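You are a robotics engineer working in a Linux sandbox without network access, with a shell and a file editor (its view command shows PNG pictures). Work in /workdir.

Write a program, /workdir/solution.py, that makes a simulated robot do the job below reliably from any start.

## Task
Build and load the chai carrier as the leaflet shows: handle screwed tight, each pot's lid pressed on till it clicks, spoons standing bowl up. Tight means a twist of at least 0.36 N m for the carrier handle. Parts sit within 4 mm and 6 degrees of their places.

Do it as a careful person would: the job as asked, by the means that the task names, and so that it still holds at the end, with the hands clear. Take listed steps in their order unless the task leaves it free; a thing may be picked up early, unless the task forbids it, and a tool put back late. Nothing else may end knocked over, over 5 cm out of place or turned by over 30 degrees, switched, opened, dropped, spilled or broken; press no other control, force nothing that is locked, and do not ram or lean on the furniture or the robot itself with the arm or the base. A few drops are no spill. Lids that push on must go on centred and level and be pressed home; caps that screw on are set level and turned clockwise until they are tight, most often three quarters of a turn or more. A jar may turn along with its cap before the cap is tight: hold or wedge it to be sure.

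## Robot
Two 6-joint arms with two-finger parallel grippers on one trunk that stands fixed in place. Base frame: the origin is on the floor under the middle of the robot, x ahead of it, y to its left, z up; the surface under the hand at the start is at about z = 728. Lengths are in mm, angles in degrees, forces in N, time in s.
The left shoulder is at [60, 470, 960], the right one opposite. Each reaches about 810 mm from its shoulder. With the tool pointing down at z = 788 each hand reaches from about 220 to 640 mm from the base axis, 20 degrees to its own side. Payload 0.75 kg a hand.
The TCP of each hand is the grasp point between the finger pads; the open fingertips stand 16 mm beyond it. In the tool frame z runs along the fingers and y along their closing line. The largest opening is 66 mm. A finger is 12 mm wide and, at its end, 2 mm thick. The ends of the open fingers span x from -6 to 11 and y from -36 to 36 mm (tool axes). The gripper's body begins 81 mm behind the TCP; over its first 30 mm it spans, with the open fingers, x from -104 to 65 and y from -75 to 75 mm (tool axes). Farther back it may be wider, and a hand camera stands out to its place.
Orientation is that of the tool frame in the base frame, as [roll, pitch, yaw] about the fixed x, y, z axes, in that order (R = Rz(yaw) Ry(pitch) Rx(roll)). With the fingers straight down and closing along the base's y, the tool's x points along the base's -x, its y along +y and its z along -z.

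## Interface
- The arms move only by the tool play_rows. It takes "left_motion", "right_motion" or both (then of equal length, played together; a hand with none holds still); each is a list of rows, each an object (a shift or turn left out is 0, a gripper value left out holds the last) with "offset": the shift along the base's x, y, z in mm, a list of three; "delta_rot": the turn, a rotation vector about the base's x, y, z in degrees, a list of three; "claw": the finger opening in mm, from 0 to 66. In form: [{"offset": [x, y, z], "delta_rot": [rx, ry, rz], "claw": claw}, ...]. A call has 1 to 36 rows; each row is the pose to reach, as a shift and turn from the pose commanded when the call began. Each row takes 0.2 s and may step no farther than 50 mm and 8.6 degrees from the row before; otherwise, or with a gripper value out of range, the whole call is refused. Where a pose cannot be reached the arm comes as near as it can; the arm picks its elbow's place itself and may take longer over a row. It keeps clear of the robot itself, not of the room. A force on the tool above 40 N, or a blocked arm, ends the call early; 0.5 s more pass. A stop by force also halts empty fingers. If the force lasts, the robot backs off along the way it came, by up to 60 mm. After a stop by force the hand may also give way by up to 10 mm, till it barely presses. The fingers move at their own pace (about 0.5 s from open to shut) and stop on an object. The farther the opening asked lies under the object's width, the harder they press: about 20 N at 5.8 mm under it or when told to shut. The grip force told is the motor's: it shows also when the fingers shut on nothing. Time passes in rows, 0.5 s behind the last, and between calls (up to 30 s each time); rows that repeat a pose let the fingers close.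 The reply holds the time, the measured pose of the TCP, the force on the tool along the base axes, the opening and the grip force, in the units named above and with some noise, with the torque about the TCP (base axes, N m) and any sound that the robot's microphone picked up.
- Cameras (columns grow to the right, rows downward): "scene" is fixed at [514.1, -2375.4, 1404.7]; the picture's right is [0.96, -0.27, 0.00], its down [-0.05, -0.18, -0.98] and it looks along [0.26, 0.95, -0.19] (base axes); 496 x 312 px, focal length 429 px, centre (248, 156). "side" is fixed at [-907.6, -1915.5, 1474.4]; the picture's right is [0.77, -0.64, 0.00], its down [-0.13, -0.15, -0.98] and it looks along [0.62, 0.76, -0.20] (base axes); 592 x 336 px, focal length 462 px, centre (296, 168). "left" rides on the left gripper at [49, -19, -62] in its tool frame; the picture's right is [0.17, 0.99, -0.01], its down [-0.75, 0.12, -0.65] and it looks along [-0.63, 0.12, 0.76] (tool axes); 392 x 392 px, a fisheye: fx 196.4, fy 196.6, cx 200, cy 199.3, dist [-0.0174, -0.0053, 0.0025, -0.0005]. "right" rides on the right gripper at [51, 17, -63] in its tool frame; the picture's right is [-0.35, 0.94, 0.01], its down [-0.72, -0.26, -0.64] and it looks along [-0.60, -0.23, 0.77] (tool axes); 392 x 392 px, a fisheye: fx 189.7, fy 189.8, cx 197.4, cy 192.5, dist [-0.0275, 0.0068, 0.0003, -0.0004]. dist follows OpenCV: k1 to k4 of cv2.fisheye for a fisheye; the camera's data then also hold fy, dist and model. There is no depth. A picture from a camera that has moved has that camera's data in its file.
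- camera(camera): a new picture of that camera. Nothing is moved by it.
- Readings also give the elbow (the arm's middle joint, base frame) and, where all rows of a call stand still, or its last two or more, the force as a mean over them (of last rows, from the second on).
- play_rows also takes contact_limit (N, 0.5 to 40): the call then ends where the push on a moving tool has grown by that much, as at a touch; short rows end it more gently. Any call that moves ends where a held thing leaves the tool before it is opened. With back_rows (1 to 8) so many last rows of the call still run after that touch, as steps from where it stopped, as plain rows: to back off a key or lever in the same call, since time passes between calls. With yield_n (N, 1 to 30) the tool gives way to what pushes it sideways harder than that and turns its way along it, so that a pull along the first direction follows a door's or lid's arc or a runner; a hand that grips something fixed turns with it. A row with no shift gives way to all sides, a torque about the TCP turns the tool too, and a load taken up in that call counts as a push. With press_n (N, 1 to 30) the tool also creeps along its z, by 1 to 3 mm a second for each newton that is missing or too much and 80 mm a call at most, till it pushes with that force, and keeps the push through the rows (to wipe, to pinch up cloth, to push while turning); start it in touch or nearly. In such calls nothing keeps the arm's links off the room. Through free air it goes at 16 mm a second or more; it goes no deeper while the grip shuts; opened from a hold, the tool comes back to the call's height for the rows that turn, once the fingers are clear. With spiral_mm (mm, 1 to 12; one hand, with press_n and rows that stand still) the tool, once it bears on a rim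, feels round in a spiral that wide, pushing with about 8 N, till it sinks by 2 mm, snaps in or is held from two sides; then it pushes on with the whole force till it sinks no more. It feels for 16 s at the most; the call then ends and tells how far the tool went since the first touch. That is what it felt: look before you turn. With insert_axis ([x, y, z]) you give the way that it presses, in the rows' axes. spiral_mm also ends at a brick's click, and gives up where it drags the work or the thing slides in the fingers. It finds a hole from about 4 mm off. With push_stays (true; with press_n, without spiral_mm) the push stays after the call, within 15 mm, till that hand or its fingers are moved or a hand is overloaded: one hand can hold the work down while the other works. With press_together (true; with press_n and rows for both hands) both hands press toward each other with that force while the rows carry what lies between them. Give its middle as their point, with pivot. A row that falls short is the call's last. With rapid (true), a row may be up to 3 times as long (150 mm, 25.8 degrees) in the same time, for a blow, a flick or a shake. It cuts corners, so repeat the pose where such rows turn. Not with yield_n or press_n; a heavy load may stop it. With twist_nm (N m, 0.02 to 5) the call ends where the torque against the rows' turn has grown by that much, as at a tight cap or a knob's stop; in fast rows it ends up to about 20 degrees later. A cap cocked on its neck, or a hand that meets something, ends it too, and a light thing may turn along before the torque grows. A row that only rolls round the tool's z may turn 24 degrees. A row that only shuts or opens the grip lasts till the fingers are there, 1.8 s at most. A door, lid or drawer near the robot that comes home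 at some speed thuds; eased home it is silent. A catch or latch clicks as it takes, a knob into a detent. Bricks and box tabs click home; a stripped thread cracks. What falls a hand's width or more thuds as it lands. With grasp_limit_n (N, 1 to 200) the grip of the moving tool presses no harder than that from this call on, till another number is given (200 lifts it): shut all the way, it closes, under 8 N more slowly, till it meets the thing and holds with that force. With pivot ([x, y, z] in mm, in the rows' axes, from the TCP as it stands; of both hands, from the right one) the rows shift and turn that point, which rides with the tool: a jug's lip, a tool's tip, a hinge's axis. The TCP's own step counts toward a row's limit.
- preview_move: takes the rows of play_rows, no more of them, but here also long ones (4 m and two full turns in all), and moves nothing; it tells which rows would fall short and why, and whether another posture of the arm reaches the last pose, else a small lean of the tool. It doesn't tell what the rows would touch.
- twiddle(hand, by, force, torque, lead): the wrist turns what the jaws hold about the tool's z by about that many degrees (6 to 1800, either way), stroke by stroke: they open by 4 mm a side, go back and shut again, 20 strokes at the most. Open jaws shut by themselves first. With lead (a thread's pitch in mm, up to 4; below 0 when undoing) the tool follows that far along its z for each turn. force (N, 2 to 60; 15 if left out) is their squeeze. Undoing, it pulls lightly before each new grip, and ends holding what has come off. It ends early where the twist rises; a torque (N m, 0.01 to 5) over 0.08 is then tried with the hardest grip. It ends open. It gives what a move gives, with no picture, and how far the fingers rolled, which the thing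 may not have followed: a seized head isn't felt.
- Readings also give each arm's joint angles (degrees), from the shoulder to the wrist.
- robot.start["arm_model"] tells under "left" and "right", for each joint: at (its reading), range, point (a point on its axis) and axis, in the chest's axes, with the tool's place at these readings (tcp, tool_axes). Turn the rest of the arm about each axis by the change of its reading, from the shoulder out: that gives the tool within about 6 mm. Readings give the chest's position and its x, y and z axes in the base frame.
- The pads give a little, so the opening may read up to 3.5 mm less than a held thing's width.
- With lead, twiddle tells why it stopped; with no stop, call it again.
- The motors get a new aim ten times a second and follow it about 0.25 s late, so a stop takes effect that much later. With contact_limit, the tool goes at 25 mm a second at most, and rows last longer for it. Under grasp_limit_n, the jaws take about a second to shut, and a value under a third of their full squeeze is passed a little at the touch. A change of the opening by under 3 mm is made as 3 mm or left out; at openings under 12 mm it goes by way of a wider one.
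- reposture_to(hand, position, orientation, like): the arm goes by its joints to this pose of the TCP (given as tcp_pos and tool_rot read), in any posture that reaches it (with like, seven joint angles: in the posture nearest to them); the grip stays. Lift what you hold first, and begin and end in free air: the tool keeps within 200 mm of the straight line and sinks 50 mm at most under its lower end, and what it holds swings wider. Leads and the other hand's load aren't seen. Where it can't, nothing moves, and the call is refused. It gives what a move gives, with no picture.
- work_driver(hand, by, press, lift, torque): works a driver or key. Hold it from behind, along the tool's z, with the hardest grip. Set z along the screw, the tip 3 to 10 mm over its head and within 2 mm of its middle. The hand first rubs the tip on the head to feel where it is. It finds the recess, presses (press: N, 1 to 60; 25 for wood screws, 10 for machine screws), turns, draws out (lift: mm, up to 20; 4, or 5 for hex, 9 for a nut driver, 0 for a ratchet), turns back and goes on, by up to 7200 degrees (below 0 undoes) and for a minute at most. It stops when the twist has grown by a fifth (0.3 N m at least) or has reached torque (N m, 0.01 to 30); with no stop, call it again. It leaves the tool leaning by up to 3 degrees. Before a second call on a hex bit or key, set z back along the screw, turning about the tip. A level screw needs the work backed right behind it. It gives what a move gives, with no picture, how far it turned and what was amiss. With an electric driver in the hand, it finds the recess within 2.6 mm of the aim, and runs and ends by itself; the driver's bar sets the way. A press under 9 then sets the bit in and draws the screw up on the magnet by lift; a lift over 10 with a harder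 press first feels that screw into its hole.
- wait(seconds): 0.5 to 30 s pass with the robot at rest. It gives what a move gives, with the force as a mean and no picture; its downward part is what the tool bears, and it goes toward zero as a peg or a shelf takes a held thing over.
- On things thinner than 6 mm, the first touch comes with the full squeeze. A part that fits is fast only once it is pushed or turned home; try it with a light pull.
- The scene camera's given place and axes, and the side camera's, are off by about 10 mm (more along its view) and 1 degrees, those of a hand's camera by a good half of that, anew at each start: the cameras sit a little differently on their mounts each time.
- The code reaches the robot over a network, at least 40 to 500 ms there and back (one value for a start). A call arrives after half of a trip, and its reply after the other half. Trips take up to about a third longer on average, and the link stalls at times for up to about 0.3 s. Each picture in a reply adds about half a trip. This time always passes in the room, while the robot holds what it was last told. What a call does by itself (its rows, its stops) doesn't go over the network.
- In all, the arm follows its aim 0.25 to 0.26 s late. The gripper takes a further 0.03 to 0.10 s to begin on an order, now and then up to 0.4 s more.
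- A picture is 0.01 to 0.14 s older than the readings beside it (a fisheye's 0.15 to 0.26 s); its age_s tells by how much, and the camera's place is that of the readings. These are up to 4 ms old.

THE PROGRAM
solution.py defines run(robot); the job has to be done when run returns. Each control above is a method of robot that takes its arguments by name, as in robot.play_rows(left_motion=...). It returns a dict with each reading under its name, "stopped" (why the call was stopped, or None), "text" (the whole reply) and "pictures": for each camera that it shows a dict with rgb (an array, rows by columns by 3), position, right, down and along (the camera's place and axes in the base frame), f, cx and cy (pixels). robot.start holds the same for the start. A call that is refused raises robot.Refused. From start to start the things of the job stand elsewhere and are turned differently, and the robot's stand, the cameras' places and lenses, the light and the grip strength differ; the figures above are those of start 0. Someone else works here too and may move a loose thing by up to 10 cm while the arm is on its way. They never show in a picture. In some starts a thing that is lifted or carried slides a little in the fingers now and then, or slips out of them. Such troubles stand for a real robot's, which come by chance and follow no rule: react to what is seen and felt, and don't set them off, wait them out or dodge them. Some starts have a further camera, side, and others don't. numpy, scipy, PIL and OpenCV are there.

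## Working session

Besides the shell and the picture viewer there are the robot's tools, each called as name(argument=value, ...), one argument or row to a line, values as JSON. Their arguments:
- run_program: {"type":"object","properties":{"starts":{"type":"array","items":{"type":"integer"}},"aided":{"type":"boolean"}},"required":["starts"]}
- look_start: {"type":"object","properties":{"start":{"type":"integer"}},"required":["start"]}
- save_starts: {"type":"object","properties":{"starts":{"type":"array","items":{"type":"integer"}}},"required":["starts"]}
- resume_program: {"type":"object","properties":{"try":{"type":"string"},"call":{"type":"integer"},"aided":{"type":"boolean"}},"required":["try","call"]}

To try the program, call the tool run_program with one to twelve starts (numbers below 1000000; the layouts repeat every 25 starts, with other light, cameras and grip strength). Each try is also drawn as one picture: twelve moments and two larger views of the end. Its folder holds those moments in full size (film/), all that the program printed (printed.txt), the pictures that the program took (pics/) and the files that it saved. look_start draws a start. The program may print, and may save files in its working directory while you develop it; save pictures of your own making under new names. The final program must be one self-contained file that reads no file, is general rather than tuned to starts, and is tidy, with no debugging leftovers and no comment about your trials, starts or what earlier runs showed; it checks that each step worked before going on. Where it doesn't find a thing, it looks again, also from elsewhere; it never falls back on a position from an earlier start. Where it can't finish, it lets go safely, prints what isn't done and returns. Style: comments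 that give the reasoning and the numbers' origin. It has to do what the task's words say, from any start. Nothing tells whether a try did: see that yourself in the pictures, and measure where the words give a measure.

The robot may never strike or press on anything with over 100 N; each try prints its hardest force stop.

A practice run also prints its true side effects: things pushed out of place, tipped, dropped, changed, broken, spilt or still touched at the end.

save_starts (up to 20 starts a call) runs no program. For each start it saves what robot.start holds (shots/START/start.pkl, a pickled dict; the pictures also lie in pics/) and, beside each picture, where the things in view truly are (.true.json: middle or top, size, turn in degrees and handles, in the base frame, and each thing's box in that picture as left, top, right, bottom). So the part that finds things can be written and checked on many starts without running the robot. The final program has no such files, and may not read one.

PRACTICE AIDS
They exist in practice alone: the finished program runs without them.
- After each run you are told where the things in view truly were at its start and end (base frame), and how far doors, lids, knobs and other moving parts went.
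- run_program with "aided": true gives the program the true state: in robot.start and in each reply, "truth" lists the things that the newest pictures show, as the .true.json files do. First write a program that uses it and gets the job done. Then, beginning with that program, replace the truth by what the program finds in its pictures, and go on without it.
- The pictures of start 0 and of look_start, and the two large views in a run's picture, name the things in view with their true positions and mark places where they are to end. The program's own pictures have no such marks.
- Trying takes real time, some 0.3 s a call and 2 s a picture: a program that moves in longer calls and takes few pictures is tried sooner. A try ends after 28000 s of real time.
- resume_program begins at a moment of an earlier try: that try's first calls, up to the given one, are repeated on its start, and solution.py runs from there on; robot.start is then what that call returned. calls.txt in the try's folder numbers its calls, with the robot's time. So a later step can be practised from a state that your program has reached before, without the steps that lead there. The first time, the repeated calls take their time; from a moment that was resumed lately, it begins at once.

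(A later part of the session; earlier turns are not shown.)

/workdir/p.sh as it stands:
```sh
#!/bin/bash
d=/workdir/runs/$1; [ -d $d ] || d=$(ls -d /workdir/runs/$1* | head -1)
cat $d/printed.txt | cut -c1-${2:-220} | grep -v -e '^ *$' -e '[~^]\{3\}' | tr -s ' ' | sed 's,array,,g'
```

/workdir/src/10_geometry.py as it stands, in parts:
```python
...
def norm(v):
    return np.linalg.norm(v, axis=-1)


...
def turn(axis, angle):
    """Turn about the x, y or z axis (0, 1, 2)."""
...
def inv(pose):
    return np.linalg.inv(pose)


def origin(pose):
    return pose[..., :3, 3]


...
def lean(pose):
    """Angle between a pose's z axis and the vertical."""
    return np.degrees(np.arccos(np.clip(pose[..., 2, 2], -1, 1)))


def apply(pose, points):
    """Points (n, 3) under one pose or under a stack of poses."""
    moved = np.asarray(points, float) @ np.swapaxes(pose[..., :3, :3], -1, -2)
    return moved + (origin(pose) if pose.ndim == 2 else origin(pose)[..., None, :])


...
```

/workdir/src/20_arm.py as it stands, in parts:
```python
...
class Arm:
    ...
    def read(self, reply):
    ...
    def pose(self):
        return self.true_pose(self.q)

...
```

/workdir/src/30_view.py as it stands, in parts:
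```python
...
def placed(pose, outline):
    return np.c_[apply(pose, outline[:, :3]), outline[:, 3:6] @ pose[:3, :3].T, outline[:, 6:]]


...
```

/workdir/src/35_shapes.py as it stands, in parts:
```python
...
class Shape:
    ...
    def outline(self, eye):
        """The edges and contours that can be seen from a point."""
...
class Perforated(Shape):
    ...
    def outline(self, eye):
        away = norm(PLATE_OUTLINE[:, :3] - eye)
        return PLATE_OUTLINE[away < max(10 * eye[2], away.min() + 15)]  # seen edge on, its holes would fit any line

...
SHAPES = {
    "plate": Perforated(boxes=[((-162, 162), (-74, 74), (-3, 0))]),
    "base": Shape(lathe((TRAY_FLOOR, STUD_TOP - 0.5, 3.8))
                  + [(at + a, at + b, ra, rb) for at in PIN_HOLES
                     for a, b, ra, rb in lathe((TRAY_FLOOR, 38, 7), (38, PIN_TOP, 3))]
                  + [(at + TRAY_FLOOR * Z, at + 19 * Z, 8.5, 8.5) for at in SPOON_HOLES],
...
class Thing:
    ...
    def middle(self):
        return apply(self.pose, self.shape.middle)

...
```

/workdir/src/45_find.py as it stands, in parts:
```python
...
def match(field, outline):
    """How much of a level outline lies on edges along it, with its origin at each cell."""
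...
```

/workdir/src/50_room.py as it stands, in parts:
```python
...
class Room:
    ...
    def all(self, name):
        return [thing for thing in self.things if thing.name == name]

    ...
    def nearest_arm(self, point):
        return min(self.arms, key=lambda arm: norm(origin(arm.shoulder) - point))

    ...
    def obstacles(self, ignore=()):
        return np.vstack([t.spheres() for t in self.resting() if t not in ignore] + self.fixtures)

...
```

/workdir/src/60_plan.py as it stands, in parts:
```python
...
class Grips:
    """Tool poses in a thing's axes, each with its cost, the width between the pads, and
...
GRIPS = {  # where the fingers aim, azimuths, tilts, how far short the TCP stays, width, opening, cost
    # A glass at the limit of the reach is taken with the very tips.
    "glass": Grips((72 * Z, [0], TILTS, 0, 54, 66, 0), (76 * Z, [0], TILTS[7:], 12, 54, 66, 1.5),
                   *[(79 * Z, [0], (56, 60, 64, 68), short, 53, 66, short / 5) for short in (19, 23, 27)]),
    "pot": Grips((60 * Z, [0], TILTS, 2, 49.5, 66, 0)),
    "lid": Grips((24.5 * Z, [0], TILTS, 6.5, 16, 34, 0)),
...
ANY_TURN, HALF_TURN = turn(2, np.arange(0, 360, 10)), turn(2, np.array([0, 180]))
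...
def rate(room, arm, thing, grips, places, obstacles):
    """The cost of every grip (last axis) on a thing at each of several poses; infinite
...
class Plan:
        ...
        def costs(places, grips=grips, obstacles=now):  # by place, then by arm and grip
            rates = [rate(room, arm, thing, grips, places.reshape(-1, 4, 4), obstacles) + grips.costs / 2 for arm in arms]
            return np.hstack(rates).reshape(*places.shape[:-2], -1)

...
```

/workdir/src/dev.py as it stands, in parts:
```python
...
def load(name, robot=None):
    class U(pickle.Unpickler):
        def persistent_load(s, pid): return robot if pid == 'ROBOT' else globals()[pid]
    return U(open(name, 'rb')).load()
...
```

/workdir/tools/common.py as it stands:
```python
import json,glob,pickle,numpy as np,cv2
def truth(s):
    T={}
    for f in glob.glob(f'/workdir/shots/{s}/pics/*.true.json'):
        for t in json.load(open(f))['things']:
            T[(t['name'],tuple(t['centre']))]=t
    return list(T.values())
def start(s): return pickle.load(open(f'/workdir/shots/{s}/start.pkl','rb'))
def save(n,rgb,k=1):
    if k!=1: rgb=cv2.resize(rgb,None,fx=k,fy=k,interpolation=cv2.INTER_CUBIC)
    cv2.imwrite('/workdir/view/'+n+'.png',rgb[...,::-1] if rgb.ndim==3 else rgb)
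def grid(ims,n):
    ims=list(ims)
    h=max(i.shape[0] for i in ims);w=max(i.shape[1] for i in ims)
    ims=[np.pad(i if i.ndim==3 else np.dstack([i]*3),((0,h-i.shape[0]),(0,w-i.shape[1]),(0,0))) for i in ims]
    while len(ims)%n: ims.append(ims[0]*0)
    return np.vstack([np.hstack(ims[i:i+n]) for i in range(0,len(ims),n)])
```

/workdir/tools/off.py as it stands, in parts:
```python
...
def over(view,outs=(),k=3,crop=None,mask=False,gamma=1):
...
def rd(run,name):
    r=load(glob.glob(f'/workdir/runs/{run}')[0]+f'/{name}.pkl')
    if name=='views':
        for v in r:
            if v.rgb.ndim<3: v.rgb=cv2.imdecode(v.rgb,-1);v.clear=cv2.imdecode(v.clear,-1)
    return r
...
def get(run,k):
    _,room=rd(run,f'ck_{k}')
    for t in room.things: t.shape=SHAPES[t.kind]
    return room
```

```bash
cd /workdir && ./p.sh 074_start246 200 | sed -n '/CHECKPOINT 4 /,/CHECKPOINT 9 /p' | grep -v -e carrier -e over -e enter -e INSPECT| head -40; cat > tools/x.py <<'E'
from off import *
import re
for f in sorted(glob.glob('/workdir/runs/0[4-7]*/printed.txt')):
    L=open(f).read().split('\n')
    for i,l in enumerate(L):
        if 'PLAN glass' in l and 'inf' not in l:
            m=re.match(r'\[(\d+)/(\d+)\] PLAN glass (\w+) (\w+) ([\d.]+) ([\d.]+) ([\d.]+) \[([^\]]*)\]',l)
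            g=np.array(m[8].split(),float)
            if float(m[6])>48 and g[2]>73:
                w=[x for x in L[i+1:i+8] if 'width' in x or 'seen glass' in x or ' at [' in x or 'hold' in x][:4]
                print(f.split('/')[-2],m[3],m[4],m[5],m[6],g,' | '.join(re.sub(r'\s+',' ',x.split('] ',1)[1]) for x in w))
E
cd tools && python3 x.py
```

```text
[453/78] CHECKPOINT 4 clock 743.4
[453/78] PLAN glass left False 11.34 56.06 56.0 [-14.9 8.6 87.6] [514.9 -10.7 722.1]
[460/79] seen glass 1.98 [-0.8 0.5 0.2 -0. -0. -0.1]
[462/79] at [ 0.5 0.1 -0.3 -0.1 -0.2 0.2]
[463/79] !!MOVED cutting glass [782.0, 247.0, 766.0] [924.0, 274.0, 748.0] 85 hands [166, 927]
[463/79] width 0.0 [ 0.6 1.4 0.2 -0.4 -0.3 0.1]
Trouble with glass 1 in its hole: the fingers closed to 0.0 mm on the glass.
[463/79] TROUBLE Trouble at insert>fetch>pick>grasp
[464/79] !!MOVED cutting glass [924.0, 274.0, 748.0] [948.0, 306.0, 748.0] 85 hands [195, 965]
[512/100] looked again []
[512/100] PLAN glass left False 4.41 20.98 21.0 [ 2.2 -0.8 72.9] [517. 20.8 722.1]
[515/101] seen glass 1.99 [-0.8 1.6 -0.6 -0. -0. 0.1]
[518/101] at [-1.2 -0.5 -0.2 -0. 0. -0.1]
[519/101] width 51.5 [-1.2 -0.6 -0.3 -0.1 0. -0. ]
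[521/102] hold glass 0.81 80 [-0.3 0.4 0.6 -0. -0. 0. ] 51.5
[523/103] hold glass 0.82 79 [ 0. 0.1 -0.1 0. -0. -0. ] 51.5
[525/103] put [-0.7 0. 0.3]
[528/104] seen glass 2.08 [-2.1 0.6 -0.1 -0. 0. 0. ]
[528/104] PLAN glass right True 1.21 34.99 35.0 [ 0. 2. 73.4] [441.2 28.4 727.4]
[534/105] seen glass 2.14 [ 1. 0.7 -0.2 0. -0. 0. ]
[538/105] at [ 1.2 -0.7 0.8 0.2 -0.2 0.1]
[539/105] width 51.1 [ 1.5 -0.5 0.6 -0. 0. -0.1]
[541/106] hold glass 0.8 82 [ 0.1 0.2 -0.4 -0. -0. 0. ] 51.1
[543/107] hold glass 0.74 81 [ 0.1 0.1 0.1 -0. 0. 0. ] 51.1
[550/107] down True [ 0. -0.3 0.1] [(([50.4, 39.6]), 5.0, 0)]
[553/108] CHECKPOINT 5 clock 948.8
[553/108] PLAN glass left True 1.22 14.02 14.0 [ 2.4 0.4 71.4] [361.2 34.3 726.6]
[558/109] seen glass 2.41 [-0.5 0.3 0.6 -0. 0. -0. ]
[560/109] at [-0.3 -0.9 -1. 0.1 -0.3 -0.1]
[561/109] width 51.1 [-0.3 -0.8 -0.8 0.1 -0.3 -0.1]
[563/110] hold glass 0.87 67 [ 0.3 0.5 -0.6 0. 0. 0. ] 51.1
[566/111] hold glass 0.78 88 [ 1.2 -0.1 -4.3 0.6 3.9 0.1] 50.0
[579/111] down True [ 1.4 -0.3 1.1] [(([ 49.8, -38.6]), 5.0, 0)]
[582/112] CHECKPOINT 6 clock 998.0
[582/112] PLAN glass left True 0.8 20.98 21.0 [ 0.8 -2.2 71.1] [449.1 126.7 728.1]
[586/113] seen glass 2.5 [-0.2 0.2 0.8 0. 0. -0.1]
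[590/113] at [ 0. 1.5 -2.9 -0.5 -0.2 -0.1]
[591/113] width 53.5 [ 0.1 1.6 -2.8 -0.5 -0.2 -0.1]
[593/114] hold glass 0.87 68 [ 0.2 -0.2 -0.6 1.1 0.4 0.4] 53.5
[596/115] hold glass 0.9 68 [-0.3 -0.2 0.2 0. -0. 0. ] 53.5
046_start0 right False 6.95 55.99 [ 1.2  0.7 74.1] seen glass 1.75 [ 2.9 1.8 0.1 -0. -0. 0. ] | seen glass 1.87 [ 0.4 -0.4 0.7 0. -0. 0. ]
047_start162 right True 2.62 48.98 [ 0.8  1.4 73.9] seen glass 2.08 [ 0.5 -0.3 1.8 0. 0. -0.1] | at [ 0.4 -0.2 0.5 0.4 0.1 0.2] | width 52.1 [ 0.1 -0.4 0.7 0.1 0.1 0.2] | hold glass 0.68 85 [ 0.1 0.3 -0.8 -0. 0. 0. ] 52.1
049_start171 left False 10.96 56.0 [-12.4   7.2  91.7] seen glass 1.99 [ 1.8 -1.9 -0.5 -0. -0. -0. ] | at [ 2.5 1.1 1.2 0. 0.1 -0.1] | width 56.0 [ 1.8 0.6 1.6 0. 0.2 -0.1]
049_start171 left True 7.67 56.02 [-14.9   8.6  87.6] seen glass 1.76 [ 0.1 -0.1 0.3 -0. 0. -0. ] | at [-2.6 1.5 -0.1 -0.4 -0.1 -0.2] | width 55.2 [-2.1 2.3 0.3 -0.3 -0.4 0.1] | hold glass 0.7 97 [1.4 0.2 1.6 0.2 0.7 0.7] 55.2
050_start175 right False 7.48 49.01 [-6.4 -3.7 85.8] seen glass 2.13 [ 2.3 0.9 -0.2 0. -0. -0. ] | at [ 1.6 0.1 1.3 -0.1 0.4 -0. ] | width 55.6 [ 1.4 0. 1.2 -0.1 0.3 0. ] | hold glass 0.8 89 [-1.4 0.1 -0.1 0. -0. -0. ] 55.6
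050_start187 right True 2.62 48.97 [ 0.6  1.5 73.9] seen glass 2.24 [ 0.3 -1. 0.8 0. 0. -0.1] | at [ 0.8 1. 1.2 -0. 0.5 -0.2] | width 51.6 [ 0.6 1.3 1.3 -0.2 0.4 -0.3] | hold glass 0.72 84 [ 1.4 -0.2 -0.4 0.3 -2.5 -0.4] 51.6
052_start200 right False 6.81 56.0 [ 1.2  0.7 74.1] seen glass 2.13 [ 1. 1.3 1.3 -0. -0. -0. ] | at [ 1.6 -0.2 0.2 -0.2 0.2 0.1] | width 52.4 [ 1.2 1.2 0.4 -0.2 0.3 -0. ] | hold glass 0.57 82 [ 7.9 -0. 1.2 -0.2 -1. 0.3] 53.2
058_start252 right True 8.22 64.05 [ -0.  -16.   89.6] seen glass 1.52 [ 0.2 0.5 0.6 -0. -0. -0.1] | at [-0.4 -0.2 0. 0.3 -0.1 0.1] | width 54.2 [-0.8 -1.7 0.5 0.4 -0.2 0.2] | hold glass 0.58 87 [-0.2 -0.6 2. 0. -0. -0. ] 54.2
058_start252 right True 4.32 49.03 [-6.4 -3.7 85.8] seen glass 2.31 [ 0.4 0.1 0.4 0. -0. 0. ] | at [ 0. -0.2 -0.8 0.2 0. -0.6] | width 56.3 [-1.2 0.7 0. 0.4 -0. -0.4] | hold glass 0.8 87 [-1.6 0.7 1.4 -0. -0. 0. ] 56.3
059_start402 right True 7.91 60.04 [ -0.  -15.2  90.7] seen glass 1.72 [0.2 0.4 0.2 0. 0. 0. ] | at [ 0.4 0.1 0.6 -0.1 -0.1 -0.1] | width 55.3 [ 0.4 -0.8 0.9 0.1 0. -0.2] | hold glass 0.63 87 [-0.2 -0.1 -0.1 0. -0. 0. ] 55.3
059_start402 right True 4.43 49.06 [-6.4 -3.7 85.8] seen glass 2.29 [ 0.4 0.2 0.2 0. -0. 0.1] | at [ 0.5 -0.1 -0.2 -0.1 0.1 -0.2] | width 56.3 [-0.4 0.4 0.3 -0.1 -0.1 -0. ] | hold glass 0.85 90 [-1.6 0.1 0.2 -0. -0. 0. ] 56.3
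064_start212 right True 2.83 48.94 [ 0.6  1.5 73.9] seen glass 1.85 [ 0.3 1.7 0.3 0. 0. -0.1] | at [ 1.3 0.7 0.7 -0.2 0.4 0.2] | width 51.3 [1.3 0.6 0.7 0. 0.4 0.2] | hold glass 0.64 90 [-0.8 -0.1 -2.6 0. 0. -0. ] 51.3
067_start221 left True 6.46 63.05 [-10.2   5.9  79.2] seen glass 1.57 [-0.5 0.7 0.1 -0. 0. -0.1] | at [-0.3 -0.5 -0.8 0.2 -0. 0.2] | width 56.2 [ 0.1 -0.1 -0.7 0.2 0. 0.2] | hold glass 0.69 93 [ 1.4 0.3 -0.3 -0.7 1. -1. ] 56.2
067_start224 left True 2.53 49.01 [-0.  -1.6 73.9] seen glass 2.09 [-0.2 -1.6 0.1 -0. -0. 0. ] | at [-0.3 -0. -0.7 0.1 0.4 0.2] | width 52.0 [-0.7 1.2 -0.7 -0.3 0.2 0.3] | hold glass 0.85 83 [ 0. -0.7 -0.8 0. 0. -0. ] 52.0
067_start225 right False 6.79 56.01 [ 1.2  0.7 74.1] seen glass 2.0 [ 1. 1.7 0.7 -0. -0. -0.1] | at [-0.5 -0.4 0.6 -0.1 0. -0.3] | width 52.3 [-0.3 -0.3 0.7 -0. 0.1 0. ] | hold glass 0.74 92 [-0.4 0.5 -1.2 0. 0. -0. ] 52.3
067_start55 right True 4.17 48.98 [-3.7 -6.4 85.8] seen glass 2.08 [-0.1 0.4 0.4 0. 0. -0.1] | at [ 0.6 0.1 -0.5 0. 0.1 0.1] | width 54.3 [ 1. -0.1 -0.4 0.1 0.4 -0. ] | hold glass 0.81 86 [-0.1 0. -0.2 -0. -0. 0. ] 54.3
067_start80 right True 4.18 48.95 [-3.7 -6.4 85.8] seen glass 2.02 [-0.5 2.1 1.2 0. 0. -0. ] | at [ 0.4 0.9 0.5 -0. 0.1 0. ] | width 53.9 [-0.3 0.6 1.2 -0. -0. 0.1] | hold glass 0.78 86 [-1.4 -0.3 0.8 -0. -0. 0. ] 53.9
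068_start231 left True 4.34 49.01 [-9.3  5.3 82. ] seen glass 1.73 [ 0.5 0. 0.3 -0. -0. 0. ] | at [-1.3 0.5 0.7 0.1 -0.3 0. ] | width 55.4 [-0.7 1.1 1. -0.1 -0.1 0. ] | hold glass 0.8 72 [ 1.1 -0.2 0.6 -0. 0. -0. ] 55.4
068_start237 right True 2.89 48.93 [ 0.6  1.5 73.9] seen glass 2.13 [-0.5 1. 0.7 0. 0. -0.1] | at [-0. 0.5 -0. -0.1 -0.1 -0.1] | width 51.5 [ 0. 0.4 0.2 -0. -0.1 0. ] | hold glass 0.61 88 [-1.1 -0.4 -1.6 0. -0. -0. ] 51.5
068_start80 right True 4.12 48.97 [-3.7 -6.4 85.8] seen glass 2.1 [-0.4 2.1 0.7 0. 0. -0.1] | at [ 2.3 -0.7 0.5 0.3 0.4 -0. ] | width 53.6 [ 2.2 -0.2 1. 0.1 0.3 -0.2] | hold glass 0.72 90 [-1.1 0.6 0.5 -0. -0. 0. ] 53.6
074_start246 left False 11.34 56.06 [-14.9   8.6  87.6] seen glass 1.98 [-0.8 0.5 0.2 -0. -0. -0.1] | at [ 0.5 0.1 -0.3 -0.1 -0.2 0.2] | width 0.0 [ 0.6 1.4 0.2 -0.4 -0.3 0.1]
074_start250 right False 7.35 49.0 [-6.4 -3.7 85.8] seen glass 1.98 [ 1.4 1.2 -0.2 0. -0. -0. ] | at [ 0.5 -0.2 0.3 0. 0. -0.1] | width 56.1 [-0.4 -0.5 0.9 0.1 0. 0. ] | hold glass 0.75 86 [-1.1 0.7 -0.2 -0. -0. 0. ] 56.1
```

```bash
cd /workdir && cat src/50_room.py | sed -n 1,110p; cat > tools/x.py <<'E'
from off import *
room=get('074_start246',4)
for t in room.things: print(t.name,t.middle)
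g=max(room.all('glass'),key=lambda t:t.middle[0])
arm=room.arms[0]; print(arm.side,origin(arm.shoulder),arm.zeros,room.reserve)
G=GRIPS['glass']
for obs,nm in ((room.obstacles([g]),'all'),(room.obstacles([g])[:1],'none')):
    r=rate(room,arm,g,G,g.pose@ANY_TURN,obs)
    print(nm)
    for i in range(len(G.poses)):
        if r[:,i].min()<np.inf: print(i,round(180-lean(G.poses[i])),origin(G.poses[i]),G.costs[i].round(2),r[:,i].min().round(2),np.where(r[:,i]<np.inf)[0])
V=rd('074_start246','views')
R=[r for r in rd('074_start246','rec') if r[0]=='seen' and r[3][0]==78][0]
p=R[3][2];print(origin(p),[t for t in V[78].truth if t['centre'][0]>770 and 'glass' in t['name']])
save('a',over(V[78],[placed(p,SHAPES['glass'].outline(apply(inv(p),V[78].eye)))]))
E
cd tools && python3 x.py
```

```text
# --------------------------------------------------------------------------------------
# What stands where, and ways through it.
# --------------------------------------------------------------------------------------
# The rest of the hand in tool axes, as convex pieces (from the task's figures and from
# pictures of one hand by the other): the fingers' rail, the wrist, the bracket on its back.
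HAND_BODY = [box((-30, 25), (-75, 75), (-76, -102)), box((-32, 28), (-30, 30), (-100, -215)),
             box((-115, -30), (-23, 23), (-88, -137))]
CAMERA_BODY = box((-14, 14), (-14, 14), (3, -20))  # in the camera's axes
# The robot's own deck, where rows are cut short: it ends at x = 180 and z = 840, and bears the arms' feet.
DECK = np.vstack([rod([x, -600, 820], [x, 600, 820], 21, 15) for x in (160, 125)]
                 + [rod([100, y, 860], [60, y, 990], 70, 45) for y in (-470, 470)])
# A way leaves each of its ends by one of these steps aside, and then by one of the rises.
SIDESTEPS = [0 * Z, *[far * heading(angle) + 15 * Z for far in (35, 75) for angle in range(0, 360, 45)]]
KEPT_LEVEL = ("pot", "plate")  # one would spill, the other swing in the fingers
RISES = (0, 50, 100, 160, 220)
RESERVE = 2.5  # room that a plan leaves, since a grip never comes out quite as planned


def hand_pieces(arm):
    return HAND_BODY + [apply(arm.told_mount, CAMERA_BODY)]


def clearance(poses, pieces, obstacles, floor=-np.inf):
    """Least gap between the convex pieces, at each of the poses, and the spheres or the
    floor. Gaps over 30 mm are not told apart."""
    if len(poses) > 300:  # in lots, to spare memory
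        return np.concatenate([clearance(lot, pieces, obstacles, floor)
                               for lot in np.array_split(poses, len(poses) // 300 + 1)])
    gap = np.full(len(poses), 30.0)
    for piece in pieces if len(poses) else []:
        corners = apply(poses, piece)
        gap = np.minimum(gap, corners[..., 2].min(1) - floor)
        reach = obstacles[:, 3:] + 30
        near = obstacles[np.all((obstacles[:, :3] + reach > corners.min((0, 1)))
                                & (obstacles[:, :3] - reach < corners.max((0, 1))), 1)]
        apart = cdist(corners.mean(1), near[:, :3]) - near[:, 3] - norm(piece - piece.mean(0)).max()
        i, j = np.nonzero(apart < gap[:, None])
        local = np.einsum("nij,ni->nj", poses[i, :3, :3], near[j, :3] - origin(poses)[i])
        faces = faces_of(piece)
        np.minimum.at(gap, i, (local @ faces[:, :3].T + faces[:, 3]).max(1) - near[j, 3])
    return gap


class Room:
    """The table and everything on it, as spheres that the hands keep away from."""

    def __init__(self, robot):
        self.arms = [Arm(robot, "left"), Arm(robot, "right")]
        self.arms[1].partner, self.arms[0].partner = self.arms
        self.table = TABLE_ABOUT
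        # Till the table has been surveyed, nothing goes lower than the tallest part stands.
        self.floor = TABLE_ABOUT + 160
        self.centre = None  # the spot of the table where the ring plate lay
        self.facing = 0.0  # the way from there to the back of the table
        self.ground = None  # the sides of the patch of table that the parts stood on
        self.things, self.fixtures = [], [DECK]
        self.wanted = dict(STOCK)  # how many of each thing there have to be
        self.homes = {}  # where the things stood that are moved only for a while
        self.in_work = None  # the thing that was handled last
        self.failed = []  # tool poses at which something went wrong
        self.reserve = RESERVE

    def all(self, name):
        return [thing for thing in self.things if thing.name == name]

    def one(self, name):
        if not self.all(name):
            raise Trouble(f"the {name} is nowhere to be seen")
        return self.all(name)[0]

    def loose(self, name):
        return [thing for thing in self.all(name) if thing.seat is None]

    def carrier(self):
        return [thing for thing in self.things if thing.seat is not None or thing.kind == "base"]

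    def top_of_carrier(self):
        return self.one("plate" if any(thing.kind == "plate" for thing in self.carrier()) else "base")

    def on_table(self, ahead, aside):
        """Spots so far from the centre toward the back of the table, and so far to its left."""
        return apply(shift(self.centre) @ turn(2, self.facing), box(ahead, aside, [0]))

    def nearest_arm(self, point):
        return min(self.arms, key=lambda arm: norm(origin(arm.shoulder) - point))

    def resting(self, but=None):
        return [thing for thing in self.things if thing not in (but, *[arm.held for arm in self.arms])]

    def obstacles(self, ignore=()):
        return np.vstack([t.spheres() for t in self.resting() if t not in ignore] + self.fixtures)

    def body_of(self, arm):
        """An arm's hand, forearm and load, as an obstacle to the other arm."""
        wrist = apply(arm.pose, -HAND * Z)
        hand = [(a + b) / 2 for piece in hand_pieces(arm) for i, a in enumerate(piece) for b in piece[i:]]
        parts = [spheres(apply(arm.pose, np.vstack(finger_pieces(arm.width) + hand)), 12),
                 rod(apply(arm.pose, -70 * Z), wrist, 35, 25), rod(wrist, arm.reply[arm.side + "_elbow"], 45, 40)]
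        if arm.held:
            arm.held.pose = arm.pose @ arm.in_hand
            parts.append(arm.held.spheres())
        return np.vstack(parts)

    def home(self, arm):
        """Out to the arm's own side, high over the table and out of the other's way."""
        return arm.solve(aimed(origin(arm.nominal) + [300, -60 * arm.sign, 110 if arm.held else 50], -12 * arm.sign, 10))[0]

    def raised(self, arm, q, rise):
        """The way straight up from a posture, drawn in toward the shoulder where it must be."""
        pose = arm.true_pose(q)
plate [404.48  79.62 762.12]
bowl [ 442.01 -386.72  748.1 ]
bowl [ 584.01 -442.72  748.1 ]
leaflet [780.13  -9.27 862.54]
leaflet [ 707.45 -609.11  862.54]
base [404.48  79.62 750.37]
glass [739.69 361.93 764.35]
glass [506.41 410.3  763.91]
glass [789.22 243.05 764.83]
glass [631.47 261.45 765.2 ]
glass [437.38 330.53 764.56]
glass [364.46 426.26 764.79]
block [ 322.17 -178.03  739.84]
green lid [ 661.17 -323.45  735.01]
white lid [ 621.82 -210.12  735.68]
green pot [ 445.84 -208.59  756.33]
white pot [ 522.52 -177.21  758.24]
handle [404.47  79.63 834.49]
sleeve [404.48  79.62 743.62]
spoon [ 315.75 -229.28  787.82]
spoon [ 321.19 -185.62  787.78]
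rest [595.25 -17.35 729.19]
left [ 58.77 471.44 961.4 ] [-0.51  0.06 -0.14  0.36 -2.78 -0.21] 2.5
all
31 56 [-17.15  -0.    87.55] 5.05 2.04 [33]
32 60 [-15.2    0.    90.67] 5.24 2.08 [33]
33 60 [-17.7   -0.    86.33] 5.24 1.82 [33]
34 64 [-15.98   0.    89.58] 5.44 2.22 [33]
35 64 [-18.17  -0.    85.08] 5.44 2.58 [33]
38 56 [-17.67   0.    93.93] 5.85 1.78 [33]
39 56 [-20.47  -0.    89.79] 5.85 1.56 [33]
40 60 [-18.67   0.    92.67] 6.04 1.81 [33]
41 60 [-21.17  -0.    88.33] 6.04 1.58 [33]
42 64 [-19.58   0.    91.33] 6.24 2.1 [33]
43 64 [-21.77  -0.    86.84] 6.24 2.58 [33]
46 56 [-20.99   0.    96.17] 6.65 1.51 [33]
47 56 [-23.78  -0.    92.03] 6.65 1.48 [33]
48 60 [-22.13   0.    94.67] 6.84 1.79 [33]
49 60 [-24.63  -0.    90.33] 6.84 1.56 [33]
51 64 [-25.36  -0.    88.59] 7.04 2.58 [33]
52 68 [-24.1    0.    91.43] 7.25 3.08 [33]
none
30 56 [-14.35   0.    91.7 ] 5.05 1.17 [35]
31 56 [-17.15  -0.    87.55] 5.05 1.39 [33 35]
32 60 [-15.2    0.    90.67] 5.24 1.14 [33]
33 60 [-17.7   -0.    86.33] 5.24 1.25 [33]
34 64 [-15.98   0.    89.58] 5.44 1.35 [33]
35 64 [-18.17  -0.    85.08] 5.44 1.44 [33]
36 68 [-16.68   0.    88.44] 5.65 1.7 [33]
37 68 [-18.55  -0.    83.8 ] 5.65 2.08 [33]
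38 56 [-17.67   0.    93.93] 5.85 1.03 [33 35]
39 56 [-20.47  -0.    89.79] 5.85 1.18 [33 35]
40 60 [-18.67   0.    92.67] 6.04 1.11 [ 0 33]
41 60 [-21.17  -0.    88.33] 6.04 1.21 [ 0 33]
42 64 [-19.58   0.    91.33] 6.24 1.28 [ 0 33]
43 64 [-21.77  -0.    86.84] 6.24 1.32 [ 0 33]
44 68 [-20.39   0.    89.93] 6.45 1.53 [ 0 33]
45 68 [-22.26  -0.    85.3 ] 6.45 1.83 [ 0 33]
46 56 [-20.99   0.    96.17] 6.65 0.98 [ 0 33 35]
47 56 [-23.78  -0.    92.03] 6.65 1.13 [ 0 33 35]
48 60 [-22.13   0.    94.67] 6.84 1.02 [ 0 33]
49 60 [-24.63  -0.    90.33] 6.84 1.09 [ 0 33]
50 64 [-23.17   0.    93.08] 7.04 1.18 [ 0 33]
51 64 [-25.36  -0.    88.59] 7.04 1.22 [ 0 33]
52 68 [-24.1    0.    91.43] 7.25 1.42 [ 0 33]
53 68 [-25.97  -0.    86.8 ] 7.25 1.6 [ 0 33]
[788.42 243.52 722.51] [{'name': 'cutting glass', 'centre': [782.0, 247.0, 766.0], 'size': [58.0, 55.0, 85.0], 'yaw': -82.0, 'tilt': 0, 'foot_top_z': [723.0, 809.0]}]
```

View /workdir/view/a.png

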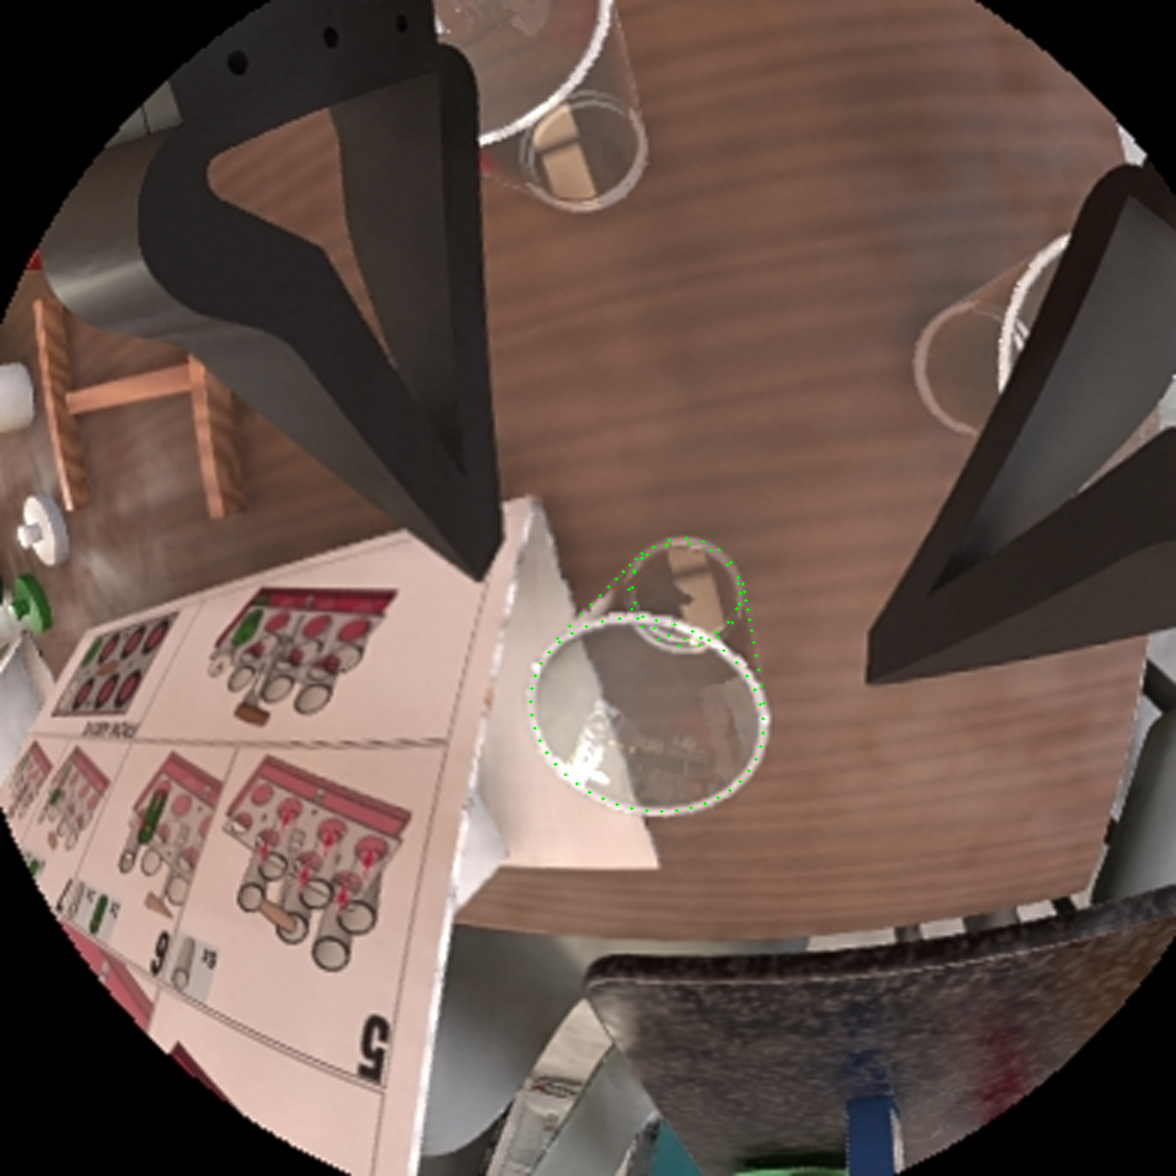

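```bash
cd /workdir && cat > tools/x.py <<'E'
from off import *
import pickle
s=pickle.load(open(glob.glob('/workdir/shots/*/start.pkl')[0],'rb'));print(s['arm_model']['left']['range'])
for run in ('074_start246','067_start221','049_start171','059_start402','058_start252','074_start250','068_start80'):
    try: room=get(run,4)
    except Exception as e: print(run,e);continue
    g=max(room.all('glass'),key=lambda t:min(norm(t.middle-origin(a.shoulder)) for a in room.arms))
    arm=room.nearest_arm(g.middle); print(run,arm.side,g.middle,norm((g.middle-origin(arm.shoulder))[:2]))
    for z,short in((72,0),(76,6),(76,12),(78,15)):
      G=Grips((z*Z,[0],np.arange(42,99,3.5),short,54,66,0))
      for obs,nm in ((room.obstacles([g]),'all'),(room.obstacles(room.all('glass')),'noglass')):
        r=rate(room,arm,g,G,g.pose@turn(2,np.arange(0,360,5)),obs)
        print('  ',z,short,nm,[(round(180-lean(G.poses[i])),i%2,float(r[:,i].min().round(1)),(5*np.where(r[:,i]<np.inf)[0]).tolist()) for i in range(len(G.poses)) if r[:,i].min()<np.inf])
E
cd tools && python3 x.py | cut -c1-420
```

```text
[[-175.0, 175.0], [-104.0, 70.0], [0.0, 0.0], [2.0, 178.0], [-175.0, 175.0], [-105.0, 126.0], [-175.0, 175.0]]
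074_start246 left [789.22 243.05 764.83] 765.3202818645159
   72 0 all []
   72 0 noglass []
   76 6 all []
   76 6 noglass []
   76 12 all []
   76 12 noglass []
   78 15 all []
   78 15 noglass [(56, 1, 2.7, [335]), (63, 1, 2.6, [330]), (66, 0, 2.7, [330]), (66, 1, 2.8, [330]), (70, 0, 3.8, [335]), (74, 0, 3.9, [335])]
067_start221 left [789.26 243.1  774.84] 765.1496825031056
   72 0 all []
   72 0 noglass []
   76 6 all []
   76 6 noglass []
   76 12 all []
   76 12 noglass [(63, 1, 2.5, [330]), (66, 0, 2.6, [330]), (66, 1, 2.7, [330]), (70, 0, 3.0, [330]), (74, 0, 3.8, [335])]
   78 15 all [(59, 1, 2.1, [330])]
   78 15 noglass [(56, 1, 2.3, [335]), (59, 0, 2.2, [330]), (59, 1, 2.1, [330]), (63, 0, 2.1, [330]), (63, 1, 2.1, [330]), (66, 0, 2.3, [330]), (66, 1, 2.3, [330]), (70, 0, 2.6, [330]), (74, 0, 2.8, [330, 335]), (77, 0, 3.8, [335])]
049_start171 left [787.39 243.63 770.68] 763.5071099053054
   72 0 all []
   72 0 noglass []
   76 6 all []
   76 6 noglass []
   76 12 all []
   76 12 noglass [(63, 1, 2.6, [330]), (66, 0, 2.7, [330]), (66, 1, 2.7, [330]), (70, 0, 3.1, [330]), (74, 0, 3.8, [335])]
   78 15 all [(56, 1, 2.4, [330]), (59, 1, 2.1, [330])]
   78 15 noglass [(56, 0, 2.4, [335]), (56, 1, 2.4, [330, 335]), (59, 0, 2.0, [330]), (59, 1, 2.1, [330]), (63, 0, 2.1, [330]), (63, 1, 2.2, [330]), (66, 0, 2.3, [330]), (66, 1, 2.3, [330]), (70, 0, 2.6, [330]), (74, 0, 2.9, [330, 335]), (77, 0, 3.9, [335])]
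059_start402 right [699.81 -83.32 774.04] 747.6695521836998
   72 0 all []
   72 0 noglass [(52, 0, 1.4, [30]), (52, 1, 1.6, [25]), (56, 0, 1.3, [20, 40]), (56, 1, 1.5, [20, 40]), (59, 0, 1.4, [20, 45]), (59, 1, 1.5, [20, 45]), (63, 0, 1.4, [15, 45]), (63, 1, 2.1, [15, 45]), (66, 0, 1.7, [15, 20, 45]), (70, 0, 2.1, [20, 40, 45]), (74, 0, 2.6, [20, 25, 40]), (77, 0, 4.0, [25, 40])]
   76 6 all []
   76 6 noglass [(49, 0, 1.3, [25, 30, 35]), (49, 1, 1.5, [25, 40]), (52, 0, 1.1, [20, 25, 30, 35, 40, 45]), (52, 1, 1.3, [15, 20, 25, 40, 45]), (56, 0, 1.1, [15, 20, 40, 45, 50]), (56, 1, 1.2, [15, 20, 40, 45, 50]), (59, 0, 1.1, [15, 20, 45, 50]), (59, 1, 1.2, [10, 15, 20, 45, 50]), (63, 0, 1.2, [10, 15, 20, 45, 50]), (63, 1, 1.5, [10, 15, 20, 45, 50]), (66, 0, 1.4, [10, 15, 20, 40, 45, 50]), (66, 1, 2.4, [10, 15, 2
   76 12 all []
   76 12 noglass [(49, 0, 1.0, [20, 25, 30, 35, 40, 45]), (49, 1, 1.2, [15, 20, 25, 40, 45]), (52, 0, 1.0, [15, 20, 25, 30, 35, 40, 45, 50]), (52, 1, 1.1, [10, 15, 20, 25, 40, 45, 50]), (56, 0, 1.0, [10, 15, 20, 40, 45, 50]), (56, 1, 1.1, [10, 15, 20, 40, 45, 50]), (59, 0, 1.0, [10, 15, 20, 45, 50, 55]), (59, 1, 1.1, [10, 15, 20, 45, 50]), (63, 0, 1.1, [10, 15, 20, 45, 50, 55]), (63, 1, 1.2, [10, 15, 20, 45, 50]), (6
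   78 15 all []
   78 15 noglass [(46, 1, 1.8, [40]), (49, 0, 0.9, [15, 20, 25, 30, 35, 40, 45]), (49, 1, 1.1, [15, 20, 25, 40, 45, 50]), (52, 0, 0.9, [10, 15, 20, 25, 30, 35, 40, 45, 50]), (52, 1, 1.1, [10, 15, 20, 25, 40, 45, 50]), (56, 0, 0.9, [10, 15, 20, 40, 45, 50, 55]), (56, 1, 1.0, [10, 15, 20, 40, 45, 50]), (59, 0, 1.0, [5, 10, 15, 20, 45, 50, 55]), (59, 1, 1.0, [5, 10, 15, 20, 45, 50]), (63, 0, 1.1, [5, 10, 15, 20, 45, 50,
058_start252 right [700.06 -83.26 773.73] 747.7800597589563
   72 0 all []
   72 0 noglass [(56, 1, 1.5, [20]), (59, 1, 1.6, [45]), (63, 0, 1.4, [45]), (63, 1, 2.2, [45]), (66, 0, 1.7, [45]), (70, 0, 2.2, [20, 45]), (74, 0, 2.6, [20, 40])]
   76 6 all []
   76 6 noglass [(52, 0, 1.1, [20, 25, 40]), (52, 1, 1.3, [20, 40, 45]), (56, 0, 1.1, [15, 20, 45]), (56, 1, 1.2, [15, 20, 45]), (59, 0, 1.1, [15, 45, 50]), (59, 1, 1.2, [15, 45]), (63, 0, 1.3, [15, 45, 50]), (63, 1, 1.5, [10, 15, 45]), (66, 0, 1.4, [10, 15, 45, 50]), (66, 1, 2.5, [15, 45]), (70, 0, 1.7, [15, 20, 45, 50]), (74, 0, 2.0, [15, 20, 40, 45, 50]), (77, 0, 2.4, [15, 20, 40, 45]), (80, 0, 3.0, [20])]
   76 12 all []
   76 12 noglass [(49, 0, 1.0, [20, 25, 30, 35, 40]), (49, 1, 1.2, [20, 40, 45]), (52, 0, 1.0, [15, 20, 25, 40, 45]), (52, 1, 1.1, [15, 20, 40, 45]), (56, 0, 1.0, [10, 15, 20, 45, 50]), (56, 1, 1.1, [10, 15, 20, 45]), (59, 0, 1.0, [10, 15, 45, 50]), (59, 1, 1.1, [10, 15, 45]), (63, 0, 1.1, [10, 15, 45, 50, 55]), (63, 1, 1.2, [10, 15, 45]), (66, 0, 1.3, [10, 15, 45, 50, 55]), (66, 1, 1.9, [10, 15, 20, 45]), (70, 0, 1.
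   78 15 all []
   78 15 noglass [(49, 0, 0.9, [20, 25, 30, 35, 40, 45]), (49, 1, 1.1, [15, 20, 40, 45]), (52, 0, 0.9, [10, 15, 20, 25, 40, 45, 50]), (52, 1, 1.1, [10, 15, 20, 40, 45]), (56, 0, 0.9, [10, 15, 20, 45, 50, 55]), (56, 1, 1.0, [10, 15, 20, 45]), (59, 0, 1.0, [10, 15, 45, 50, 55]), (59, 1, 1.0, [5, 10, 15, 45]), (63, 0, 1.1, [5, 10, 15, 45, 50, 55]), (63, 1, 1.2, [5, 10, 15, 45]), (66, 0, 1.3, [5, 10, 15, 20, 45, 50, 55])
074_start250 right [ 759.16 -208.03  764.45] 746.3538476171348
   72 0 all [(56, 1, 1.7, [30]), (70, 0, 3.2, [30])]
   72 0 noglass [(56, 1, 1.7, [30]), (70, 0, 3.2, [30])]
   76 6 all [(52, 0, 1.2, [25, 30]), (52, 1, 1.4, [30, 35]), (56, 0, 1.1, [30, 35]), (56, 1, 1.2, [30, 35]), (59, 0, 1.2, [35]), (59, 1, 1.4, [35, 40]), (63, 0, 1.3, [35, 40]), (63, 1, 1.7, [35, 40]), (66, 0, 1.6, [35, 40]), (66, 1, 3.0, [40]), (70, 0, 2.1, [30, 35]), (74, 0, 2.9, [30, 35])]
   76 6 noglass [(52, 0, 1.2, [25, 30]), (52, 1, 1.4, [30, 35]), (56, 0, 1.1, [30, 35]), (56, 1, 1.2, [30, 35]), (59, 0, 1.2, [35]), (59, 1, 1.4, [35, 40]), (63, 0, 1.3, [35, 40]), (63, 1, 1.7, [35, 40]), (66, 0, 1.6, [35, 40]), (66, 1, 3.0, [40]), (70, 0, 2.1, [30, 35]), (74, 0, 2.9, [30, 35])]
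   76 12 all [(49, 0, 1.1, [20, 25, 30]), (49, 1, 1.4, [30, 35]), (52, 0, 1.0, [25, 30, 35]), (52, 1, 1.1, [30, 35, 40]), (56, 0, 1.0, [30, 35, 40]), (56, 1, 1.1, [30, 35, 40]), (59, 0, 1.0, [35, 40]), (59, 1, 1.1, [35, 40]), (63, 0, 1.1, [35, 40]), (63, 1, 1.3, [35, 40]), (66, 0, 1.3, [30, 35, 40]), (66, 1, 2.1, [35, 40]), (70, 0, 1.7, [30, 35, 40]), (74, 0, 2.3, [10, 30, 35, 40])]
   76 12 noglass [(49, 0, 1.1, [20, 25, 30]), (49, 1, 1.4, [30, 35]), (52, 0, 1.0, [25, 30, 35]), (52, 1, 1.1, [30, 35, 40]), (56, 0, 1.0, [30, 35, 40]), (56, 1, 1.1, [30, 35, 40]), (59, 0, 1.0, [35, 40]), (59, 1, 1.1, [35, 40]), (63, 0, 1.1, [35, 40]), (63, 1, 1.3, [35, 40]), (66, 0, 1.3, [30, 35, 40]), (66, 1, 2.1, [35, 40]), (70, 0, 1.7, [30, 35, 40]), (74, 0, 2.3, [10, 30, 35, 40])]
   78 15 all [(49, 0, 1.0, [20, 25, 30, 35]), (49, 1, 1.2, [30, 35]), (52, 0, 0.9, [15, 25, 30, 35, 40]), (52, 1, 1.0, [30, 35, 40]), (56, 0, 0.9, [30, 35, 40]), (56, 1, 1.0, [30, 35, 40]), (59, 0, 1.0, [35, 40, 45]), (59, 1, 1.0, [35, 40, 45]), (63, 0, 1.1, [35, 40, 45]), (63, 1, 1.2, [35, 40, 45]), (66, 0, 1.3, [30, 35, 40, 45]), (66, 1, 1.7, [30, 35, 40, 45]), (70, 0, 1.5, [10, 30, 35, 40, 45]), (74, 0, 1.9, [10, 
   78 15 noglass [(49, 0, 1.0, [20, 25, 30, 35]), (49, 1, 1.2, [30, 35]), (52, 0, 0.9, [15, 25, 30, 35, 40]), (52, 1, 1.0, [30, 35, 40]), (56, 0, 0.9, [30, 35, 40]), (56, 1, 1.0, [30, 35, 40]), (59, 0, 1.0, [35, 40, 45]), (59, 1, 1.0, [35, 40, 45]), (63, 0, 1.1, [35, 40, 45]), (63, 1, 1.2, [35, 40, 45]), (66, 0, 1.3, [30, 35, 40, 45]), (66, 1, 1.7, [30, 35, 40, 45]), (70, 0, 1.5, [10, 30, 35, 40, 45]), (74, 0, 1.9, [
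068_start80 left [705.82 143.17 774.67] 722.3478733214754
   72 0 all [(42, 0, 1.3, [325, 330, 335, 340]), (46, 0, 1.4, [320, 325, 330, 335, 340, 345, 350, 355]), (46, 1, 1.8, [325]), (49, 0, 1.6, [0, 325, 340, 345, 355]), (49, 1, 1.7, [325]), (52, 0, 1.7, [0]), (56, 0, 1.9, [0]), (59, 0, 1.6, [5]), (63, 0, 1.7, [5]), (66, 0, 2.2, [5])]
   72 0 noglass [(42, 0, 1.0, [325, 330, 335, 340]), (42, 1, 1.3, [320, 345]), (46, 0, 0.8, [315, 320, 325, 330, 335, 340, 345, 350, 355]), (46, 1, 0.9, [310, 315, 320, 325, 340, 345, 350, 355]), (49, 0, 0.8, [0, 310, 315, 320, 325, 340, 345, 350, 355]), (49, 1, 0.9, [0, 305, 310, 315, 320, 325, 340, 345, 350, 355]), (52, 0, 0.8, [0, 305, 310, 315, 320, 345, 350, 355]), (52, 1, 0.9, [0, 305, 310, 315, 320, 345, 350, 
   76 6 all [(42, 0, 0.9, [320, 325, 330, 335, 340, 345]), (46, 0, 0.9, [310, 315, 320, 325, 330, 335, 340, 345, 350, 355]), (46, 1, 1.8, [325]), (49, 0, 1.3, [0, 310, 315, 320, 325, 340, 355]), (49, 1, 1.6, [325]), (52, 0, 1.3, [0, 5, 315, 320]), (56, 0, 1.1, [0, 5, 320]), (59, 0, 1.1, [5, 320]), (63, 0, 1.2, [5, 320]), (66, 0, 1.4, [5]), (70, 0, 2.3, [5])]
   76 6 noglass [(42, 0, 0.7, [320, 325, 330, 335, 340, 345]), (42, 1, 1.1, [315, 320, 345, 350]), (46, 0, 0.7, [310, 315, 320, 325, 330, 335, 340, 345, 350, 355]), (46, 1, 0.9, [0, 310, 315, 320, 325, 340, 345, 350, 355]), (49, 0, 0.7, [0, 305, 310, 315, 320, 325, 340, 345, 350, 355]), (49, 1, 0.8, [0, 305, 310, 315, 320, 325, 340, 345, 350, 355]), (52, 0, 0.8, [0, 5, 300, 305, 310, 315, 320, 345, 350, 355]), (52, 1
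   76 12 all [(42, 0, 0.8, [315, 320, 325, 330, 335, 340, 345, 350]), (46, 0, 0.8, [0, 310, 315, 320, 325, 330, 335, 340, 345, 350, 355]), (46, 1, 1.7, [325]), (49, 0, 1.1, [0, 305, 310, 315, 320, 325, 340, 345, 350, 355]), (49, 1, 1.6, [325]), (52, 0, 1.1, [0, 5, 310, 315, 320]), (56, 0, 0.9, [0, 5, 315, 320]), (59, 0, 1.0, [5, 10, 320]), (63, 0, 1.1, [5, 10, 320]), (66, 0, 1.3, [5, 10, 320]), (70, 0, 2.2, [5])]
   76 12 noglass [(42, 0, 0.6, [315, 320, 325, 330, 335, 340, 345, 350]), (42, 1, 1.0, [315, 320, 345, 350, 355]), (46, 0, 0.6, [0, 310, 315, 320, 325, 330, 335, 340, 345, 350, 355]), (46, 1, 0.8, [0, 305, 310, 315, 320, 325, 340, 345, 350, 355]), (49, 0, 0.7, [0, 305, 310, 315, 320, 325, 340, 345, 350, 355]), (49, 1, 0.8, [0, 5, 300, 305, 310, 315, 320, 325, 340, 345, 350, 355]), (52, 0, 0.7, [0, 5, 300, 305, 310, 3
   78 15 all [(42, 0, 0.7, [315, 320, 325, 330, 335, 340, 345, 350]), (46, 0, 0.8, [0, 310, 315, 320, 325, 330, 335, 340, 345, 350, 355]), (46, 1, 1.7, [325]), (49, 0, 1.0, [0, 5, 305, 310, 315, 320, 325, 340, 345, 350, 355]), (49, 1, 1.6, [325]), (52, 0, 1.0, [0, 5, 310, 315, 320]), (56, 0, 0.9, [0, 5, 10, 310, 315, 320]), (59, 0, 1.0, [5, 10, 315, 320]), (63, 0, 1.1, [5, 10, 320]), (66, 0, 1.3, [5, 10, 320]), (70, 
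   78 15 noglass [(42, 0, 0.6, [315, 320, 325, 330, 335, 340, 345, 350]), (42, 1, 0.9, [310, 315, 320, 345, 350, 355]), (46, 0, 0.6, [0, 310, 315, 320, 325, 330, 335, 340, 345, 350, 355]), (46, 1, 0.8, [0, 305, 310, 315, 320, 325, 340, 345, 350, 355]), (49, 0, 0.6, [0, 5, 305, 310, 315, 320, 325, 340, 345, 350, 355]), (49, 1, 0.8, [0, 5, 300, 305, 310, 315, 320, 325, 340, 345, 350, 355]), (52, 0, 0.7, [0, 5, 300, 305
```

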